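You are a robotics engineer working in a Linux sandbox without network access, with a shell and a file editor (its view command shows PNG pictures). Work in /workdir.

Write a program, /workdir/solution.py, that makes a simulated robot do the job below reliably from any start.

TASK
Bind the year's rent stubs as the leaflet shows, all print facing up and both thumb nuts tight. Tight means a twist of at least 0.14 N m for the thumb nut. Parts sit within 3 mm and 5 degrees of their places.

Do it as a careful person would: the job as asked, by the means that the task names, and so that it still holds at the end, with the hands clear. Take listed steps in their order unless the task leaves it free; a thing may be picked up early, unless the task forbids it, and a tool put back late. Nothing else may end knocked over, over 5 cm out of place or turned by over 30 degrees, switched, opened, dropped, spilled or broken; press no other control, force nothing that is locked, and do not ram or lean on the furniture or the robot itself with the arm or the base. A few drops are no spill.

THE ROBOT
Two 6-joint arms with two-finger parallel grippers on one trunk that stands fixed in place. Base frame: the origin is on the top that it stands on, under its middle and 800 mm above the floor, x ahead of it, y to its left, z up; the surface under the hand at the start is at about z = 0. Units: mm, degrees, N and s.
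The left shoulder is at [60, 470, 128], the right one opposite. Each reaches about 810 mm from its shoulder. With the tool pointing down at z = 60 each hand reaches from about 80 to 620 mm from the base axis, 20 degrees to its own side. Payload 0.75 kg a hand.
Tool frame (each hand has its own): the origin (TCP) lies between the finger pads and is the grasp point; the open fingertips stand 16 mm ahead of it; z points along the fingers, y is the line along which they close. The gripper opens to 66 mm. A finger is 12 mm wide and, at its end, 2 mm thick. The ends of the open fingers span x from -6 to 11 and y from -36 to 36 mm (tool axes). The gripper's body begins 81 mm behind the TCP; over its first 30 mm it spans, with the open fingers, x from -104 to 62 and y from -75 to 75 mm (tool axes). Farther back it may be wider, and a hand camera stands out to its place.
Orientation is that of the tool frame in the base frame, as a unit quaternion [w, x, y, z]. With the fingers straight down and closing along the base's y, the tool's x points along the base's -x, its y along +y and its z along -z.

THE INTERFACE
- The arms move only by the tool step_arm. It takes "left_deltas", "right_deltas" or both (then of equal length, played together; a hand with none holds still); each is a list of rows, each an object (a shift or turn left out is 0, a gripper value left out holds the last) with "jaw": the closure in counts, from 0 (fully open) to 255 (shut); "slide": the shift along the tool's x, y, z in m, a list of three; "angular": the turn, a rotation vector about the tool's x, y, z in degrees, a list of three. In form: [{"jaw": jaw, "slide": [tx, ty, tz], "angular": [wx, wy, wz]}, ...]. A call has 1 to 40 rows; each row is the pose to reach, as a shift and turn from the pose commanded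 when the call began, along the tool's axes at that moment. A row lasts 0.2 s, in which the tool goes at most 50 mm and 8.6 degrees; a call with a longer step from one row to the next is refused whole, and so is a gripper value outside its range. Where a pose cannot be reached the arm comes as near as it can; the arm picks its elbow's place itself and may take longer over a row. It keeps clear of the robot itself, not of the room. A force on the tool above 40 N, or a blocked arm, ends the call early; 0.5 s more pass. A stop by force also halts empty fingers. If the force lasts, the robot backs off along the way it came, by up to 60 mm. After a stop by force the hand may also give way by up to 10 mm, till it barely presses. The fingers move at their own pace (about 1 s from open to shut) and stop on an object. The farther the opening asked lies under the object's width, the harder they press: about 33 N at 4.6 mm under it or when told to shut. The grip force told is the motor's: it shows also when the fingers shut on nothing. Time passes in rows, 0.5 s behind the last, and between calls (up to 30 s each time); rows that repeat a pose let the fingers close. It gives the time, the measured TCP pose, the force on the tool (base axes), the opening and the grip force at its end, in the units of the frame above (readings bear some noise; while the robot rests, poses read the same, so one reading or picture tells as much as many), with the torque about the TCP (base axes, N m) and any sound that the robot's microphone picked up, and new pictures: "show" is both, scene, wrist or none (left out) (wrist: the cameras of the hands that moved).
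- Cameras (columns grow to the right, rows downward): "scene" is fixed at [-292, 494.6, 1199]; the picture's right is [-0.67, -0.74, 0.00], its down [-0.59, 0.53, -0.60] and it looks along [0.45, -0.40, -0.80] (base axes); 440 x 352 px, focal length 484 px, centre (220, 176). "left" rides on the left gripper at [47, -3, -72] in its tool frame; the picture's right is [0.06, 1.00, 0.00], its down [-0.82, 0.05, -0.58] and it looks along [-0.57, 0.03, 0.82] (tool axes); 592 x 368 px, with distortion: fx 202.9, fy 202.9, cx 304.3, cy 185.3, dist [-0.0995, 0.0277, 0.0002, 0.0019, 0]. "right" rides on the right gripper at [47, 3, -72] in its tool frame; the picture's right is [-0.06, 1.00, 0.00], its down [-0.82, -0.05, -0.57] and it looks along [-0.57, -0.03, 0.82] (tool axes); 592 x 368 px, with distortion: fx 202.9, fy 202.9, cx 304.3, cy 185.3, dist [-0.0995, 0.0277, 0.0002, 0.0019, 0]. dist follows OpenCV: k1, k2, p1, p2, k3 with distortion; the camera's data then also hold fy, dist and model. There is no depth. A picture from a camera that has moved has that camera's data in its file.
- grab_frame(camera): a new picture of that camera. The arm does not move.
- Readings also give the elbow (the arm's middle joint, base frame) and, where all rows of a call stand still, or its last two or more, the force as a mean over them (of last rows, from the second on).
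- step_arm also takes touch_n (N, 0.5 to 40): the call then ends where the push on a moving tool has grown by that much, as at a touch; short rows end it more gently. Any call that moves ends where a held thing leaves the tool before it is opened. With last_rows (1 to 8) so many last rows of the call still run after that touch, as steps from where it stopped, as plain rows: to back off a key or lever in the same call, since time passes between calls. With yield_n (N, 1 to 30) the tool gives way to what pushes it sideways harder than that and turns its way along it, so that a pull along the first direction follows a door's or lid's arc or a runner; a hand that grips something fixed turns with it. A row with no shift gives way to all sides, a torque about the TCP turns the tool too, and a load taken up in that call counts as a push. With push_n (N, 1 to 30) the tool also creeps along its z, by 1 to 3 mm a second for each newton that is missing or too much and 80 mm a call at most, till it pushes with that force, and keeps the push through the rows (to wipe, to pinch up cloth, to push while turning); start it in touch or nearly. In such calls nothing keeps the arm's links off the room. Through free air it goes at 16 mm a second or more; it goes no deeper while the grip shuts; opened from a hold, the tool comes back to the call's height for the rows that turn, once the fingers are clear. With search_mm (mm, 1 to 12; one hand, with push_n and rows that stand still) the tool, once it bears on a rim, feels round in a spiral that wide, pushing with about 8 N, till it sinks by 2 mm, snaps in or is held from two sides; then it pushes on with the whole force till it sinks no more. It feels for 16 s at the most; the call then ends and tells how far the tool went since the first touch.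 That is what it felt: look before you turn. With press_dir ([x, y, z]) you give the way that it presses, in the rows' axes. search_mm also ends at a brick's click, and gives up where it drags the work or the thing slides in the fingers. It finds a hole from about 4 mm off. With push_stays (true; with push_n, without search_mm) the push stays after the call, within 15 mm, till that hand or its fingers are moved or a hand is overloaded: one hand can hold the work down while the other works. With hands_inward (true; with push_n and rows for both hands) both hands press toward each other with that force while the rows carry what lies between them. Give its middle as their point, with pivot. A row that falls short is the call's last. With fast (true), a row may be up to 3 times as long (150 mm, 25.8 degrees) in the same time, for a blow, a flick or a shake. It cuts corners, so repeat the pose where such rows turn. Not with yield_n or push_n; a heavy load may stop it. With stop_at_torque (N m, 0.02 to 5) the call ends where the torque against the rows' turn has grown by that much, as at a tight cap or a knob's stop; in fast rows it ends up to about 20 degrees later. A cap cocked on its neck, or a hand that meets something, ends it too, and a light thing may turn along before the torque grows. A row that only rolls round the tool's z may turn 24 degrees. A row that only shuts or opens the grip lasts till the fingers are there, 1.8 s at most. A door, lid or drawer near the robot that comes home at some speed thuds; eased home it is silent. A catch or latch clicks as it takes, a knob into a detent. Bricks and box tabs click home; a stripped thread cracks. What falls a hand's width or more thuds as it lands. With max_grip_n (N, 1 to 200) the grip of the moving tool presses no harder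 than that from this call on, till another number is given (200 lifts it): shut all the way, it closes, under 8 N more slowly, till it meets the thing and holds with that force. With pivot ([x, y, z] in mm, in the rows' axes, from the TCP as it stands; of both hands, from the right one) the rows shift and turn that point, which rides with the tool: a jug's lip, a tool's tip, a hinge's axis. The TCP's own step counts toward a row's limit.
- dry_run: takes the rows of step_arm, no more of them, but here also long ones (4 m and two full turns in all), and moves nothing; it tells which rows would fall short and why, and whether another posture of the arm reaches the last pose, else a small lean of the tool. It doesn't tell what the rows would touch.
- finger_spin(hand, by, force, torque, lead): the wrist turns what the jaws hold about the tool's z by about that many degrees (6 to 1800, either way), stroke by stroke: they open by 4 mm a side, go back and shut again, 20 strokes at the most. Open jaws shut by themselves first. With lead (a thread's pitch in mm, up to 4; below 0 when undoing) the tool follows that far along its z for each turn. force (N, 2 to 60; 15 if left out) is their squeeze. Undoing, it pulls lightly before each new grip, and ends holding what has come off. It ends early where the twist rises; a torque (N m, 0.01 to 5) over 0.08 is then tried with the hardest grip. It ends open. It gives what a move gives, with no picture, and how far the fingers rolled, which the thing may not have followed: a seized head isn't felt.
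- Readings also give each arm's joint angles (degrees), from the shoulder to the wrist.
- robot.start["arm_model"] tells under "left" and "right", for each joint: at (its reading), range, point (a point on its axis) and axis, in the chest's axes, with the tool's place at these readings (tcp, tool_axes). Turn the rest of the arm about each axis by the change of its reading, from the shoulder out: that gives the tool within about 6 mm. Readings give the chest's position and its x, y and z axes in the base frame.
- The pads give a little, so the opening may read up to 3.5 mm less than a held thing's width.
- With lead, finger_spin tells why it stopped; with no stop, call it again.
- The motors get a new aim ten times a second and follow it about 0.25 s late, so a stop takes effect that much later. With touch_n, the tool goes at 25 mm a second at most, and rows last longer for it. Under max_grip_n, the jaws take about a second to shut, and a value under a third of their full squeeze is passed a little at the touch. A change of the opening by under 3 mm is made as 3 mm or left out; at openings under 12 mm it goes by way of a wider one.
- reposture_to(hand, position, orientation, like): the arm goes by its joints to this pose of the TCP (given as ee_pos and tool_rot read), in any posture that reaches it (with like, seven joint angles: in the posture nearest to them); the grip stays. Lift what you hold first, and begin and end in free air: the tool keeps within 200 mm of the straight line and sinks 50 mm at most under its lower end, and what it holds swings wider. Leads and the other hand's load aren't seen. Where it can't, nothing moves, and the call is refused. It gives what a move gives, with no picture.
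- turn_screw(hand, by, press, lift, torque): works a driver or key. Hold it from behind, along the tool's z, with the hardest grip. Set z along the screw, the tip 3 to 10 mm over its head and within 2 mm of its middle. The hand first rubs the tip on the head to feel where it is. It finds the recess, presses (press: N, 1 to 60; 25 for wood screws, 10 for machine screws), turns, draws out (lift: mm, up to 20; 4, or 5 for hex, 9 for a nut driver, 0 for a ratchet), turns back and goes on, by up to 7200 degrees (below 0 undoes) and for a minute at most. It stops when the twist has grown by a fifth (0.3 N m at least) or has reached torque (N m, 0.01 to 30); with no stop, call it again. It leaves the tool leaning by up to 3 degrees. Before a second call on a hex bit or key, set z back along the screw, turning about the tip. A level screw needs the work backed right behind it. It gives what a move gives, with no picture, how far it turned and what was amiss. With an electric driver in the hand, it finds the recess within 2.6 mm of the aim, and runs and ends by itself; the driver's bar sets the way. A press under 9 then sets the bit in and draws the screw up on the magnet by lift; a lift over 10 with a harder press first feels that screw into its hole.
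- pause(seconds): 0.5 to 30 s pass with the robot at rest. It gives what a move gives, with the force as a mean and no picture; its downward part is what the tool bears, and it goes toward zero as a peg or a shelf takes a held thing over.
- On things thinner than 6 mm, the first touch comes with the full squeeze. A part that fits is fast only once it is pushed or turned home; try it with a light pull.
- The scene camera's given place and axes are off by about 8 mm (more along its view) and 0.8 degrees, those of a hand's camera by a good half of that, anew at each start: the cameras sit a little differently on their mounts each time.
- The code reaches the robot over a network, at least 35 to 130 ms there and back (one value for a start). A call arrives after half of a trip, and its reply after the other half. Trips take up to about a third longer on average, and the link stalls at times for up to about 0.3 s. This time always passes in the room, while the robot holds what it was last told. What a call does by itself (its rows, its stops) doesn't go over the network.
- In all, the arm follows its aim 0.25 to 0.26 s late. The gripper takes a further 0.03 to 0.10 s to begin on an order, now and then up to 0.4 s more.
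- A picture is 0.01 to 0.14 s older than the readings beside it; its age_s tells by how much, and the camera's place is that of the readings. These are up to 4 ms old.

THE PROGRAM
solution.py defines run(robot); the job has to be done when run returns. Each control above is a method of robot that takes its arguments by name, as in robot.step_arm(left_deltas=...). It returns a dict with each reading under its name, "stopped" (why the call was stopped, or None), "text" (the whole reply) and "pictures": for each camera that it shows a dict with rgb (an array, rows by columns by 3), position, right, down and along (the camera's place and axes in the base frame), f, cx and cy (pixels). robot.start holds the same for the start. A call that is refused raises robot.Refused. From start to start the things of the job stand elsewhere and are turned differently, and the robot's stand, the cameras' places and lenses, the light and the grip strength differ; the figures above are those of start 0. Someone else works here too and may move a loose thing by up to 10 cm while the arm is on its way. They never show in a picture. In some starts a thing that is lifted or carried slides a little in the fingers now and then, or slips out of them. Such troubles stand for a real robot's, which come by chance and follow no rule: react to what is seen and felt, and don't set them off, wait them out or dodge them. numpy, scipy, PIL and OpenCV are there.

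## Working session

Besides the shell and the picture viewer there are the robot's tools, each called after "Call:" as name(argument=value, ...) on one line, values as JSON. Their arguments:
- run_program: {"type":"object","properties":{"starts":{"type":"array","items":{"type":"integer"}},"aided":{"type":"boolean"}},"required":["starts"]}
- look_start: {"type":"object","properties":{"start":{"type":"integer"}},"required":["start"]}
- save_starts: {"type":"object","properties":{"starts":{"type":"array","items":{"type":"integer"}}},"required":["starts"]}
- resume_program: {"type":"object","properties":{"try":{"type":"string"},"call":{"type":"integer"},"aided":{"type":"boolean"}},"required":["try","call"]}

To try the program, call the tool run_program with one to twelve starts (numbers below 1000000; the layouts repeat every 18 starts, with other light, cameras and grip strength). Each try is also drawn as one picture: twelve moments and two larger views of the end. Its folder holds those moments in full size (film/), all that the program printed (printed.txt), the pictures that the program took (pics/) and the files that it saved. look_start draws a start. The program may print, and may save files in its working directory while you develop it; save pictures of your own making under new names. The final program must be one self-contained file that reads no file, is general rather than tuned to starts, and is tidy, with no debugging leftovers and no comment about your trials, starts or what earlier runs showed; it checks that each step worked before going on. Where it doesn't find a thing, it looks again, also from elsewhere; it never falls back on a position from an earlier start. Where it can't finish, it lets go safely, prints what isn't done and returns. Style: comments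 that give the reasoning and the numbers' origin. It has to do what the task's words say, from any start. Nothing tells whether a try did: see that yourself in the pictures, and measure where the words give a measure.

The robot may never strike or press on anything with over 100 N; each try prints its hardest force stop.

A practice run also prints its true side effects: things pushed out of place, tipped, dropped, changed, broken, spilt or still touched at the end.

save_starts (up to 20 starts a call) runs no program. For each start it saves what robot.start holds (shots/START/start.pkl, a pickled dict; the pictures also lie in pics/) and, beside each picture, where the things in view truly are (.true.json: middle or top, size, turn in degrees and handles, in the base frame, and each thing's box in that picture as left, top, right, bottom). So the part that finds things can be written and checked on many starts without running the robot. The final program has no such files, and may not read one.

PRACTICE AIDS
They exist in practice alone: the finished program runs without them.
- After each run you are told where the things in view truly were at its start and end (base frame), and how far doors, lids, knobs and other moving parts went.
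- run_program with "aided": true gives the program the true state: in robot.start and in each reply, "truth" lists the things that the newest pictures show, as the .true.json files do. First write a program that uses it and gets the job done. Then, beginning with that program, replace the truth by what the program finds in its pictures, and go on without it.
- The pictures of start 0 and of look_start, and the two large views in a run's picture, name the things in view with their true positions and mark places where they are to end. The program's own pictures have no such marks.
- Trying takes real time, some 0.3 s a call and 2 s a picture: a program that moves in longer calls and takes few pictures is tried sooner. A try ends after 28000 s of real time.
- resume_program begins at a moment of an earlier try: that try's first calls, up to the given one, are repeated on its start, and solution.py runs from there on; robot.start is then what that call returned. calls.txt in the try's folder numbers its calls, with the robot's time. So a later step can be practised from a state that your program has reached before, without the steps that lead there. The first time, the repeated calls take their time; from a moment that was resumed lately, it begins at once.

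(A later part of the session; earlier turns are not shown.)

```bash
cd /workdir && sed -n 420,850p src/e_job.py
```

```text
        for along, turn, lean in product(alongs, turns, (0, -10, 10, -20, 20, -35, 35)):
            cost = (1 + shifts / 2) * norm((along, 2 * lean, turn / 3)) / 120 + 3 * self.overlap(thing, along) ** 2
            for grasp in self.grasps(arm, thing, lean, along, turn) if cost < best[0] else ():
                frame = thing.pose @ level(0, 0, 0, turn)
                middle = carry(inv(frame) @ grasp, (0, 0, FINGERTIP - 10))[0]       # of the fingers' last 20 mm
                span = 34 + 2 * abs(middle - along)
                crowd = max(view.clutter(frame, middle, side * (width / 2 + 9.5), span, 9) for side in (-1, 1))
                choice = (cost + min(crowd * span / 8.5, dread), grasp, self.way_for(thing, view, grasp, lean, along))
                free = all(self.off_binder(tool, width + 10) and self.clear(tool, 10)
                           for tool in (grasp, nudged(grasp, choice[2])))
                stale = any(norm(gap(tool, miss)) < 9 for tool in (grasp, grasp @ HALF_TURN) for miss in self.misses)
                if choice[0] < best[0] and free and not stale:
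                    best = choice
        return best[1:]

    def examine(self, arm, nut):
        """Views of a nut: at a slant from the side away from the binder, and from right above."""
        pairs = [[level(*nut.pose[:3, 3], yaw) @ DOWN @ pose((x, 0, -up)) for x in (up - 5, -38)]
                 for up in (50, 95) for yaw in range(0, 360, 30)]
        for pair in sorted(pairs, key=lambda pair: 3 * pair[0][2, 3] - norm(gap(pair[0], self.back.pose)[:2])):
            if all(self.free(arm, nudged(tool, (0, 0, -10)), OPENING) for tool in pair):
                for tool in pair:
                    arm.travel(tool, opening=OPENING)
                    yield arm.look()
                return
        raise Stuck(f"the {nut.name} is out of reach")

    def right_up(self, arm, nut):
        """True if a nut stands on its collar. If not, it is laid on the emptied board, turned toward upright.

        By leaning one way to take it and the other way to lay it down, the hand turns it by 80 degrees
        at a time. From 38 degrees off upright it falls onto its collar.
        """
        views, expected = list(self.examine(arm, nut)), nut.pose[:3, 3] - (0, 0, 5)
        tilt, frame, match = nut_rest(views, expected)
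        nut.pose = level(*frame[:3, 3] + (0, 0, 5), -90) if match > 0.35 else None
        if nut.pose is None or norm(frame[:3, 3] - expected) > 14:
            return False
        if tilt == 0:
            return True
        # Unless it lies upside down, only a grasp square to its axis holds, and there is room for a deeper one.
        length, depth = (nut.size[0], 4) if tilt == 180 else (10, 7)
        head = replace(nut, size=(length, *nut.size[1:]), top=TIP_HEIGHT + depth, pose=frame)
        board = self.boards[arm.side]
        leaning = [grasp for lean in (40, -40) for grasp in self.grasps(arm, head, lean, 3)
                   if grasp[:3, 2] @ frame[:3, 0] > 0 and self.free(arm, grasp, 32)]
        if leaning and norm(gap(frame, board)[:2]) < 30 and len(self.misses) < 2:
            grasp = max(leaning, key=arm.room)
        else:
            grasp, _ = self.choose(arm, head, views[1], 0)
        if grasp is None or len(self.misses) > 3:
            self.push_along(arm, head, views[1])
            nut.pose = None
            return False
        arm.travel(nudged(grasp, (0, 0, 25)), opening=32)
        if self.pinch(arm, head, grasp):
            if head.round:      # it may be turned any way, so let that be the way the fingers point
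                x, y = grasp[:2, 2] + 0.01 * grasp[:2, 0]
                frame = level(*frame[:3, 3], np.degrees(np.arctan2(y, x)))
            hold = inv(frame) @ grasp
            turn = min(tilt, 40 + np.degrees(np.arcsin(hold[0, 2])))
            ends = [board @ level(0, 0, 12.5, yaw) @ pose(turn=(0, turn, 0)) @ hold for yaw in (90, -90, 60, -120)]
            end = next((end for end in ends if self.free(arm, end, 32)), grasp)
            arm.travel(nudged(end, (0, 0, 12)))
            arm.settle(nudged(end, (0, 0, 10)), 3, 1.5)
            arm.move(end, pace=5)
            nut.pose = level(*carry(end @ inv(hold), (0, 0, 0)), -90) if arm.has(nut) else None
            arm.open(32)
        return False

    def take(self, arm, thing):
        """Picks a thing up from wherever it lies now. False if it has got out of that arm's sight or reach."""
        shifts = 0
        for _ in range(20):
            if thing.pose is None:
                self.find(arm, thing)
            if thing.pose is None or arm.room(level(*thing.pose[:3, 3] + (0, -40 * arm.side, 60), 0) @ DOWN) < 0:
                return False
            aimed = self.grasps(arm, thing)
            if not aimed:
                self.draw_out(arm, thing)
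                continue
            if thing.round and self.nut_fell and not self.right_up(arm, thing):
                continue
            arm.travel(self.hover(thing, aimed[0]), opening=OPENING)
            view = arm.look()
            if not self.spot(view, thing):
                self.find(arm, thing)
                continue
            if not any(norm(gap(aimed[0], grasp)) < 12 for grasp in self.grasps(arm, thing)):
                continue        # it is measured best from right above
            grasp, way = self.choose(arm, thing, view, shifts)
            if grasp is None or len(self.misses) > 3:
                self.push_along(arm, thing, view)
            elif way.any():
                self.shift(arm, thing, grasp, way)
                shifts += 1
            elif not thing.symmetric and (arm.name, end_of(inv(grasp) @ thing.pose)) not in self.corrections:
                self.sight_in(arm, arm.side)        # it can only be taken the other way round
            elif self.pinch(arm, thing, grasp):
                self.lift(arm, thing, grasp)
                return True
        raise Stuck(f"the {thing.name} couldn't be picked up")

    def lift(self, arm, thing, grasp):
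        if thing.symmetric:     # however it is gripped, it counts as held the usual way round
            thing.pose = thing.pose @ level(0, 0, 0, yaw_of(inv(thing.pose) @ grasp @ DOWN) + 90 * arm.side - 90)
        self.vacated.append((thing.size, thing.pose))
        arm.held, arm.grip = thing, inv(arm.tool) @ thing.pose
        arm.grip[1, 3] = 0      # the fingers centre it
        arm.move(nudged(grasp, (0, 0, 30)), pace=15)
        self.regard(arm)

    def regard(self, arm):
        """Measures how the thing sits in the fingers, where it may have slid, and gives the view."""
        view, spread = arm.look(), (3, 3, 0.05, 1, 1, 1) if arm.held.round else (3, 1, 2, 2, 4, 2)
        # A wide search would rather take the edge of a like colour behind, so a narrow one vies with it.
        frame, share = max((view.fit(arm.held, view.tool @ arm.grip, spread, reaches) for reaches in ((3, 2), WIDE)),
                           key=lambda fit: fit[1])
        if share > 0.4:
            arm.grip = inv(view.tool) @ frame
        view.solids.append(arm.held.solid(view.tool @ arm.grip, 1.5))
        return view

    def put_back(self, arm):
        """Lays what the fingers hold where it was taken from."""
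        grasp = arm.held.pose @ inv(arm.grip)
        arm.travel(nudged(grasp, (0, 0, 25)))
        arm.move(nudged(grasp, (0, 0, 2)), pace=8)
        arm.open()

    # ---- putting it over the posts

    def find_binder(self, arm):
        face, before = self.face, yaw_of(self.back.pose)
        self.find(arm, face)
        turn = yaw_of(face.pose) - before
        if not face.labels:     # it looks much the same end for end
            turn = wrapped(2 * turn) / 2
        self.back.pose = level(*face.pose[:2, 3], self.back.top, before + turn)

    def by_cover(self, view):
        """The closed binder's pose, or None. The tips don't stand out against the clamp bar."""
        face, (x0, x1, y0, y1) = self.face, self.face.labels[0]
        guess, match = view.search(face, face.pose[:3, 3], 36, yaw_of(face.pose) + np.arange(-30, 31, 3))
        view.solids += [nut.solid(guess @ pose((*nut.seat, 16)), 5) for nut in self.nuts if nut in self.stack]
        label, to_label = Thing("label", GREY, (x1 - x0, y1 - y0, 0), 0, 0), (0, (y0 + y1) / 2, -self.bar.size[2])
        frame, share = view.fit(label, guess @ pose(to_label), (6, 4, 0.05, 0.1, 0.1, 3), (22, 10, 5, 2))
        if match < 0.15 or share < 0.6:
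            return None
        # The label can't be mistaken. Cover and bar both have 0.75 mm of play on the posts, so each has half a say.
        frame = frame @ pose(np.subtract((0, POST_Y, 0), to_label))
        bar, _ = view.fit(self.bound_bar, frame, (2, 1, 0.05, 0.1, 0.1, 1), (6, 4, 2))
        way = (gap(frame, bar) / 2).clip(-1, 1)
        return nudged(frame, way[:3], way[3:]) @ pose((0, -POST_Y, self.back.top - self.height))

    def binder_in(self, view, reach):
        return self.by_cover(view) if self.bar in self.stack else view.posts(self.back.pose, reach)

    def overhead(self, end):
        """The tool above the binder, with its camera over the post at that end."""
        return self.back.pose @ level(0, POST_Y, POST_LENGTH + 40, 90 + 90 * end) @ DOWN

    def over_tips(self, arm, height):
        """The tool when the held part's holes are so far above the posts' tips."""
        return self.back.pose @ pose((*arm.held.seat, POST_LENGTH + arm.held.size[2] + height)) @ inv(arm.grip)

    def lookout(self, arm, end):
        """The tool swung aside about the post under its camera: then no part that it holds hides a tip."""
        swung = self.back.pose @ level(end * POST_X, POST_Y, POST_LENGTH + 38, end * 58)
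        return swung @ level(-52 * end, -54, 0, 90 + 90 * end) @ DOWN

    def sight_in(self, arm, end):
        """Learns how far the lookout misplaces the posts, by seeing them from where the hand threads."""
        for _ in range(3):
            arm.travel(self.back.pose @ level(0, 0, POST_LENGTH + 26, 90 + 90 * end) @ DOWN, opening=OPENING)
            view = self.look(arm)
            if self.stack == [self.back]:
                frame, share = view.fit(self.back, self.back.pose, (4, 4, 3, 0.1, 0.1, 3))
                if share > 0.7:
                    arm.faults[FOOT[2]] += self.back.top - frame[2, 3]
                    view.place()
            true = view.posts(self.back.pose, 7)
            if true is not None:
                self.back.pose = true
                arm.move(self.lookout(arm, end))
                seeming = self.look(arm).posts(true, 5)
                if seeming is not None:
                    self.corrections[arm.name, end] = inv(seeming) @ true
                    return
            self.find_binder(arm)
        raise Stuck("the posts weren't found")

    def sunk(self, arm):
        """How far the higher of the held part's holes has got below the tips."""
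        tool = self.regard(arm).tool
        return POST_LENGTH - carry(inv(self.back.pose) @ tool @ arm.grip, arm.held.holes)[:, 2].max()

    def engage(self, arm):
        """Lowers the holes onto the tips in two short steps, since a miss pushes the part out of the grip."""
        arm.move(self.over_tips(arm, 14), self.over_tips(arm, 5), pace=20)
        arm.settle(self.over_tips(arm, 4), 0.9, 2)
        for depth in (4, 8):
            arm.move(self.over_tips(arm, -depth), pace=2)
            sunk = self.sunk(arm)
            if sunk < 0.7 or arm.askew:
                break
            if sunk > 4:
                return True
        arm.move(self.over_tips(arm, 8), pace=4)
        return False

    def slide_down(self, arm):
        """Takes the held part down the posts in stages. Where it catches, it is eased off and comes anew."""
        # Fingertips that stand out below a part must not touch the stack, or they drag it as they open.
        below = max(0, FINGERTIP + 2 - arm.grip[2, 3] - arm.held.size[2])
        sunk, end = LEDGE - 4, max(POST_LENGTH + self.back.top - self.height - below - 1.5, 6)
        for _ in range(14):
            depth = min(sunk + 11, end)
            arm.move(self.over_tips(arm, -depth), pace=5)
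            lag = gap(self.over_tips(arm, -depth), arm.tool)[2]
            if lag > 4:         # in free air the tool lags by 3 mm at most
                sunk = max(depth - lag - 4, 5)
                arm.move(self.over_tips(arm, -sunk), pace=4)
            elif (sunk := depth) == end:
                return

    def thread(self, arm, part, aims):
        """Puts the held part over the posts and lets it go. False if the holes won't find the tips."""
        end = end_of(arm.grip)
        key = (arm.name, part.name if part.round else end)
        for x, y in islice(aims, len(AIMS)):
            arm.travel(self.overhead(end) if part.round else self.lookout(arm, end))
            frame = self.binder_in(self.regard(arm), 9)
            if frame is None:
                self.find_binder(arm)
                continue
            correction = self.corrections.get(key, np.eye(4)) @ pose((x * end, y, 0))
            self.back.pose = frame @ correction
            if arm.askew or self.strayed:
                break
            if self.engage(arm):
                self.corrections[key] = correction
                if not part.round:
                    self.slide_down(arm)
                arm.open(part.size[1] + 8)
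                arm.move(arm.rise(TRAVEL_HEIGHT), pace=20)
                return True
        return False

    def rub_down(self, arm, part):
        """Frees a part that hangs on the posts: shut fingers circle as they press between them. True if it is down."""
        heights = np.arange(self.back.top + POST_LENGTH + part.size[2], self.height - 4, -0.4)
        circling = [self.back.pose @ level(x, POST_Y + y, z - self.back.top + FINGERTIP, 90 - 90 * arm.side) @ DOWN
                    for z, (x, y, _) in zip(heights, cycle(2.5 * CIRCLE[::9]))]
        arm.travel(nudged(circling[0], (0, 0, 8)), opening=0)
        for stage in np.array_split(circling, len(circling) // 12):
            if not arm.move(*stage, pace=5) or gap(stage[-1], arm.tool)[2] > 8:
                break
        down = arm.tool[2, 3] - FINGERTIP < self.height + 3.5
        arm.move(arm.rise(TRAVEL_HEIGHT), pace=20)
        return down

    def confirm(self, arm, part):
        """Counts a part to the stack if it lies there, print up; it is looked at from both ends in case it glares."""
        rises = np.arange(0, self.back.top + POST_LENGTH - LEDGE - self.height, 12)
        look, rubbed = self.bound_bar if part is self.bar else part, 0
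        self.stack.append(part)
        for end in (-arm.side, arm.side) * 2:
            arm.travel(self.overhead(end), opening=OPENING)
            view = arm.look()
            if not view.sits(look, self.seat(part)) and (frame := self.binder_in(view, 16)) is not None:
                self.back.pose = frame      # the binder has shifted as the part went down
            view.place()
            seat = self.seat(part)
            if view.sits(look, seat) and (part.round or rubbed > 1 or view.lies_flat(look, seat)):
                part.pose = seat
                return True
            if not part.round and any(view.sits(look, nudged(seat, (0, 0, rise))) for rise in rises):
                rubbed += self.rub_down(arm, part)
            elif end == arm.side:
                break
        self.stack.pop()
        return False

    def add(self, part):
        arm, other = self.arms[::part.side]
        aims = cycle(AIMS)
        for _ in range(10):
            if self.strayed:
                self.park(arm)
                self.fetch_binder()
            try:
                if not self.take(arm, part):
                    self.park(arm)
                    arm, other = other, arm
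                    continue
                if self.thread(arm, part, aims):
                    part.pose = self.face.pose
                else:
                    self.put_back(arm)
            except Dropped:
                part.pose = arm.tool @ arm.grip
                arm.open(part.size[1] + 8)
            # What slips out right over the posts may well end up on them.
            if norm(gap(part.pose, self.back.pose)[:2]) < 50 and self.confirm(arm, part):
                return self.park(arm)
            self.nut_fell |= part.round
            self.find(arm, part)
        raise Stuck(f"the {part.name} couldn't be brought over the posts")

    # ---- the nuts

    def approach(self, arm, nut):
        self.locate(arm)
        nut.pose = self.back.pose @ pose((*nut.seat, nut.pose[2, 3] - self.back.top))
        arm.move(nudged(arm.tool, (*gap(arm.tool, nut.pose)[:2], 0)), opening=40)

    def grip_nut(self, arm, nut):
        """Winds the wrist back above a nut and shuts the fingers hard on the upper 8 mm of its head."""
        above = nudged(arm.tool, (0, 0, nut.pose[2, 3] + FINGERTIP + 5 - arm.tool[2, 3]))
        arm.roll(arm.joints_for(above, arm.q), -STROKE / 2)
        frame, share = arm.look().fit(nut, nut.pose, (3, 3, 0.05, 0.1, 0.1, 0.1), WIDE)
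        if share > 0.4:
            nut.pose = frame
        grasp = level(*nut.pose[:3, 3] + (0, 0, FINGERTIP - 8), yaw_of(arm.tool @ DOWN)) @ DOWN
        for _ in range(5):
            arm.settle(grasp, 1.2, 1.5, tries=3)
            arm.held, arm.grip = nut, inv(arm.tool) @ nut.pose
            arm.shut(200)
            # The jolt may let the hand sink. 6 mm lower, the fingertips would turn the clamp bar instead.
            if abs(gap(grasp, arm.tool)[2]) < 2.5:
                return
            arm.open(40)
        raise Stuck(f"the {nut.name} couldn't be gripped")

    def stroke(self, arm, nut, twists):
        """Turns a nut as far as the wrist goes, and adds to twists what it took. True once it is tight.

        The strain eases within a second of each step, so a reading tells a little less than it was.
        """
        self.grip_nut(arm, nut)
        centre, wrist, tight = arm.q, -STROKE / 2, False
        while wrist < STROKE / 2 - 20 and not tight:
            wrist = min(wrist + np.clip((TIGHT - max(twists[-3:])) / STIFFNESS, 20, STROKE / 3), STROKE / 2)
            arm.roll(centre, wrist)
            if len(arm.idle) < 12:      # for five strokes the nut runs free: only the wrist's friction shows
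                arm.idle.append(arm.twist)
            twists.append(arm.twist - min(np.mean(arm.idle), 0.15))
            tight = sum(sorted(twists[1:])[-2:]) > 2 * TIGHT
        top = nut.pose[2, 3] - PITCH * (wrist + STROKE / 2) / 360
        nut.pose = level(*arm.tool[:2, 3], max(top, self.height + nut.size[2] - 0.5), 0)
        arm.open(40)
        return tight

    def hold_down(self, arm):
        """Presses shut fingers on the back's ledge, leaning out over its corner, away from the other hand."""
        end = -arm.side
        for _ in range(5):
            self.locate(arm)
            if self.strayed:
                self.park(arm)
                self.fetch_binder()
                continue
            touch = self.back.pose @ pose((68 * end, 22, 2.5), (-25, 25 * end, 0)) @ level(0, 0, FINGERTIP, 90) @ DOWN
            near, away = touch @ pose((0, 0, -6)), touch @ pose((0, 0, -120))
            arm.travel(away, opening=0)
            arm.move(near, pace=20)
            arm.settle(near, 1.5, 2)
            arm.move(touch, nudged(touch, (0, 0, -6)), pace=3)     # the arm springs by about 2 N a mm
            if arm.push > 6 and abs(gap(touch, arm.tool)[2]) < 4:
                return near, away
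            arm.move(near, away, pace=20)
        raise Stuck("the binder couldn't be held down")

    def tighten(self, nut, expected):
        """Screws a nut tight while the other hand keeps the binder from turning along.

        expected is the twist that it may have already.
        """
        arm, helper = self.arms if nut.seat[0] < 0 else self.arms[::-1]
        twists, tight = [expected], False
        for _ in range(4):
            way_out = self.hold_down(helper)
            try:
                self.approach(arm, nut)
                tight = any(self.stroke(arm, nut, twists) for _ in range(10))       # the thread asks for seven
            except Dropped:
                arm.open(40)
            finally:
                self.park(arm)
                helper.move(*way_out, pace=20)
                self.park(helper)
            if tight:
                return
        raise Stuck(f"the {nut.name} doesn't come tight")

    def work(self):
        self.survey()
        self.fetch_binder()
        for arm in self.arms:
            self.sight_in(arm, -arm.side)
            self.park(arm)
        for part in self.parts:
            self.add(part)
        for nut in self.nuts:
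            self.tighten(nut, 0)
        self.tighten(self.nuts[0], TIGHT)       # the second nut squeezes the stack, which eases the first

    def give_up(self):
        """Lays down what is held and takes the hands clear."""
        for arm in self.arms:
            with suppress(Dropped):
                if arm.held:
                    self.put_back(arm)
            arm.open(max(arm.width, 40))
            self.park(arm)


def run(robot):
    job = Job(robot)
    try:
        job.work()
        print("The stubs are bound and both thumb nuts are tight.")
    except (Stuck, robot.Refused) as reason:
        left = [part.name for part in job.parts if part not in job.stack]
        print(f"Stopped: {reason}. Not done: {', '.join(left + ['tightening the thumb nuts'])}.")
        job.give_up()
```

```bash
cd /workdir && cat src/c_arm.py
```

```text
# ----------------------------------------------------------------- the arms

JOINTS = [0, 1, 3, 4, 5, 6]     # the third of the seven readings is no joint
OPENING = 66.0
FINGERTIP = 16.0                # from the TCP along the tool
TRAVEL_HEIGHT = 120.0           # of the TCP: what it holds clears the posts by over 20 mm

# How the true arm differs from its readings, and how much to expect of each: joint
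# offsets, sag per unit of lever, shift of its foot, shift and turn of its camera.
OFFSETS, SAG, FOOT, LENS_SHIFT, LENS_TURN = np.split(np.arange(19), [6, 10, 13, 16])
FAULT_SPREAD = np.r_[1.5, 1.5, 1.5, 3, 3, 4, [0.1] * 4, [6] * 3, [5] * 3, [0.5] * 3]

# Friction keeps a joint still till its aim is PLAY degrees from it (measured by stepping each
# joint to and fro). Gravity shifts that band by BIAS, and by DROOP per unit of lever.
PLAY = np.array([0.26, 0.62, 0.45, 0.08, 0.1, 0.32])
BIAS = np.array([0, 0.25, -0.55, 0, -0.1, 0])
DROOP = np.array([0, 0.16, 0, 0, 0, 0])
LEAD = np.array([BIAS - PLAY, BIAS + PLAY])         # aim less reading, going down and going up


class Arm:
    """One arm, steered by the true pose of its tool rather than by its readings."""

    def __init__(self, robot, name, pair):
        self.robot, self.name, self.pair = robot, name, pair
        self.side = 1 if name == "left" else -1
        start, model = robot.start, robot.start["arm_model"][name]
        chest = pose(start["chest position"])
        chest[:3, :3] = Rotation.from_matrix(np.transpose(start["chest axes"])).as_matrix()
        self.rest = np.array(model["at"])[JOINTS]
        self.limits = np.array(model["range"])[JOINTS]
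        self.pivots = carry(chest, model["point"])[JOINTS]
        self.axes = unit(np.array(model["axis"])[JOINTS]) @ chest[:3, :3].T
        self.rest_tool = chest @ pose(model["tcp"], turn_of(np.transpose(model["tool_axes"])))
        self.clockwise = np.sign(self.axes[5] @ self.rest_tool[:3, 2])      # the last joint's sense
        shot = start["pictures"][name]
        lens_axes = np.transpose([shot["right"], shot["down"], shot["along"]])
        self.lens = inv(self.rest_tool) @ pose(shot["position"], turn_of(lens_axes))
        self.faults = np.zeros(len(FAULT_SPREAD))
        self.lead = LEAD.copy()
        self.idle = []                      # twists read while the wrist rolled clockwise without load
        self.balance = None                 # its camera's white balance
        self.lack = self.sense = None       # of each joint in the last move
        self.held = self.grip = None        # a thing and its pose in the tool
        self.read(start)
        self.aim, self.aim_known = self.aim_for(self.q, 0), False

    def read(self, reply):
        """Joint angles come rounded to 0.1 degree, a millimetre at the tool; the pose refines them."""
        q = np.array(reply[self.name + "_joint angles"])[JOINTS]
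        w, x, y, z = reply[self.name + "_tool_rot"]
        told = pose(reply[self.name + "_ee_pos"], Rotation.from_quat([x, y, z, w]).as_rotvec(degrees=True))
        tool, jacobian = self.chain(q)
        self.q = q + np.linalg.solve(jacobian.T @ jacobian + np.eye(6), jacobian.T @ gap(tool, told))
        self.width = reply[self.name + "_width"]
        self.push, self.twist = reply[self.name + "_force"][2], -told[:3, 2] @ reply[self.name + "_ft_torque"]

    def chain(self, q):
        """The tool of a faultless arm, and its shift and turn per degree of each joint."""
        frame, axes, pivots = np.eye(4), [], []
        for axis, pivot, angle in zip(self.axes, self.pivots, q - self.rest):
            axes.append(frame[:3, :3] @ axis)
            pivots.append(carry(frame, pivot))
            joint = pose(turn=axis * angle)
            joint[:3, 3] = pivot - joint[:3, :3] @ pivot
            frame = frame @ joint
        tool = frame @ self.rest_tool
        return tool, np.c_[np.radians(np.cross(axes, tool[:3, 3] - pivots)), axes].T

    def true_chain(self, q):
        bent = q + self.faults[OFFSETS]
        bent[1:5] += self.faults[SAG] * self.chain(q)[1][2, 1:5]
        tool, jacobian = self.chain(bent)
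        return nudged(tool, self.faults[FOOT]), jacobian

    @property
    def tool(self):
        return self.true_chain(self.q)[0]

    @property
    def wrist(self):
        """How far the tool is rolled clockwise from the middle of its range."""
        return self.clockwise * self.q[5]

    @property
    def mount(self):
        return nudged(self.lens, self.faults[LENS_SHIFT], self.faults[LENS_TURN])

    def joints_for(self, target, q):
        """The readings, near q, at which the tool truly is at target."""
        for _ in range(25):
            tool, jacobian = self.true_chain(q)
            step = np.linalg.solve(jacobian.T @ jacobian + 1e-4 * np.eye(6), jacobian.T @ gap(tool, target))
            q = q + step / max(1, abs(step).max() / 20)
            if abs(step).max() < 0.02:
                break
        return q

    def room(self, target):
        """How many degrees the joints have to spare at target; below 0 if it is out of reach."""
        q = wrapped(self.joints_for(target, self.rest))
        if norm(gap(self.true_chain(q)[0], target)) > 0.5 or q[2] < 25:    # the elbow is straight at 11
            return -1
        return min((q - self.limits[:, 0]).min(), (self.limits[:, 1] - q).min())

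    def call(self, control, **arguments):
        reply = getattr(self.robot, control)(**arguments)
        self.read(reply)
        return reply

    def step(self, rows, **options):
        """False if the call was cut short; both arms then hold the poses that they have."""
        reply = self.call("step_arm", **{self.name + "_deltas": rows}, **options)
        cut_short = reply["stopped"] or "out of reach" in reply["text"]
        if cut_short:
            for arm in self.pair:
                arm.read(reply)
                arm.aim, arm.aim_known = arm.aim_for(arm.q, 0), False
        if self.held and not self.has(self.held):
            raise Dropped
        return not cut_short

    def has(self, thing):
        """Whether the fingers are as far apart as the thing is wide; the pads give by up to 3.5 mm."""
        return -4 < self.width - thing.size[1] < 2.5

    @property
    def askew(self):
        """Whether what it holds has tilted too far to go over a post. A nut's tilt only shows as a shift."""
        return abs(self.grip[0, 3]) > 4 if self.held.round else self.grip[2, 2] > -np.cos(np.radians(12))

    def path(self, targets, pace):
        """Joint angles along straight lines through the targets, about pace mm apart."""
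        path, start = [self.q], self.tool
        targets = [a for a, b in zip(targets, targets[1:]) if norm(gap(a, b)) > 1] + [targets[-1]]
        for target in targets:
            # Roll and tilt are blended apart, so that the roll goes the way the wrist allows.
            change = inv(start) @ target
            roll = np.degrees(np.arctan2(change[1, 0] - change[0, 1], change[0, 0] + change[1, 1]))
            tilt = turn_of(change @ pose(turn=(0, 0, -roll)))
            shift = target[:3, 3] - start[:3, 3]
            unrolled = self.joints_for(nudged(start @ pose(turn=tilt), shift), path[-1])[5]
            roll = self.clockwise * (wrapped(unrolled + self.clockwise * roll) - unrolled)
            count = int(max(norm(shift), 4.5 * np.hypot(norm(tilt), roll)) / pace) + 1
            shares = np.arange(1, count + 1) / count
            if count > 1 and target is targets[-1]:     # ease in, or the joints overshoot
                shares = np.r_[shares[:-1], 1 - 0.4 / count, 1 - 0.1 / count, 1]
            for share in shares:
                frame = start @ pose(turn=share * tilt) @ pose(turn=(0, 0, share * roll))
                path.append(self.joints_for(nudged(frame, share * shift), path[-1]))
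            start = target

    def aim_for(self, q, sense):
        return q + self.lead.mean(0) + sense * np.ptp(self.lead, axis=0) / 2 + DROOP * self.chain(q)[1][2]

    def reset_aim(self):
        """Rows count from the pose last commanded. At the start and after a stop it has to be set anew."""
        self.aim, self.aim_known = self.aim_for(self.q, 0), True
        tool = self.chain(self.aim)[0]
        self.call("reposture_to", hand=self.name, position=list(tool[:3, 3]), like=list(np.insert(self.aim, 2, 0)),
                  orientation=list(np.roll(Rotation.from_matrix(tool[:3, :3]).as_quat(), 1)))

    def move(self, *targets, pace=30, opening=None):
        """Goes through the targets, aiming each joint ahead by its play."""
        path, aims = self.path(targets, pace), []
        sense, turned_at = np.zeros(6), path[0]
        for q in path[1:]:
            # A joint that need not move is aimed at the middle of its play, where it keeps still.
            moved = abs(q - turned_at) > 0.03
            sense, turned_at = np.where(moved, np.sign(q - turned_at), sense), np.where(moved, q, turned_at)
            aim = self.aim_for(q, sense)
            last = aims[-1] if aims else self.aim
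            stride = gap(self.chain(last)[0], self.chain(aim)[0])
            pieces = int(max(norm(stride[:3]) / 48, norm(stride[3:]) / 8.3)) + 1    # a row's limits
            aims += list(np.linspace(last, aim, pieces + 1)[1:])
        for first in range(0, len(aims), 40):
            origin, batch = inv(self.chain(self.aim)[0]), aims[first:first + 40]
            rows, self.aim = [row(origin @ self.chain(aim)[0]) for aim in batch], batch[-1]
            if opening is not None:
                rows[0]["jaw"] = jaw_for(opening)
            if not self.step(rows):
                return False
        self.lack, self.sense = path[-1] - self.q, sense
        return True

    def roll(self, q, wrist):
        """Goes to the joint angles q, a few mm away at most, and rolls the tool there by the last joint.

        The other joints creep to their aims meanwhile, so these are put in the middle of their play.
        """
        origin = inv(self.chain(self.aim)[0])
        self.aim = np.r_[self.aim_for(q, 0)[:5], self.aim[5]]
        first, angle = origin @ self.chain(self.aim)[0], wrist - self.clockwise * self.aim[5]
        self.aim[5] = self.clockwise * wrist
        turns = np.linspace(0, angle, int(abs(angle) / 23) + 2)     # a row that only rolls may turn by 24
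        return self.step([row(first @ pose(turn=(0, 0, turn))) for turn in turns])

    def learn(self, rate):
        """What a joint lacks after a move in free air teaches its play; at the wrist it is mostly noise."""
        if not self.aim_known:
            return
        sides = np.array([np.where(self.sense < 0, 1, 0.4), np.where(self.sense > 0, 1, 0.4)])
        self.lead += rate * sides * self.lack * (0.8, 1, 0.6, 0.3, 0.3, 0.4)
        self.lead = self.lead.clip(LEAD - PLAY - 0.2, LEAD + PLAY + 0.2)

    def settle(self, target, across, height, tries=4):
        """Corrects the tool in free air till it is within so many mm of target."""
        for _ in range(tries):
            error = gap(self.tool, target)
            if norm(error[:2]) + 0.5 * abs(error[5]) < across and abs(error[2]) < height or not self.move(target):
                break
            self.learn(0.6)

    def rise(self, height):
        """The pose straight above the tool, at that height at least."""
        return nudged(self.tool, (0, 0, max(0, height - self.tool[2, 3])))

    def travel(self, target, opening=None):
        """Goes up, across and down."""
        if not self.aim_known:
            self.move(self.rise(TRAVEL_HEIGHT))
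            self.reset_aim()
        over = nudged(target, (0, 0, max(0, TRAVEL_HEIGHT - target[2, 3])))
        if self.move(self.rise(TRAVEL_HEIGHT), over, target, opening=opening):
            self.learn(0.25)

    def shut(self, force, opening=0):
        self.step([{"jaw": jaw_for(opening)}] * 2, max_grip_n=force)

    def open(self, opening=OPENING):
        self.held = None
        self.step([{"jaw": jaw_for(opening)}])

    def look(self):
        return View(self, self.robot.grab_frame(camera=self.name)["pictures"][self.name])


def row(change):
    return {"slide": list(change[:3, 3] / 1000), "angular": list(turn_of(change))}


def jaw_for(opening):
    return int(round(255 * (1 - min(opening, OPENING) / OPENING)))
```

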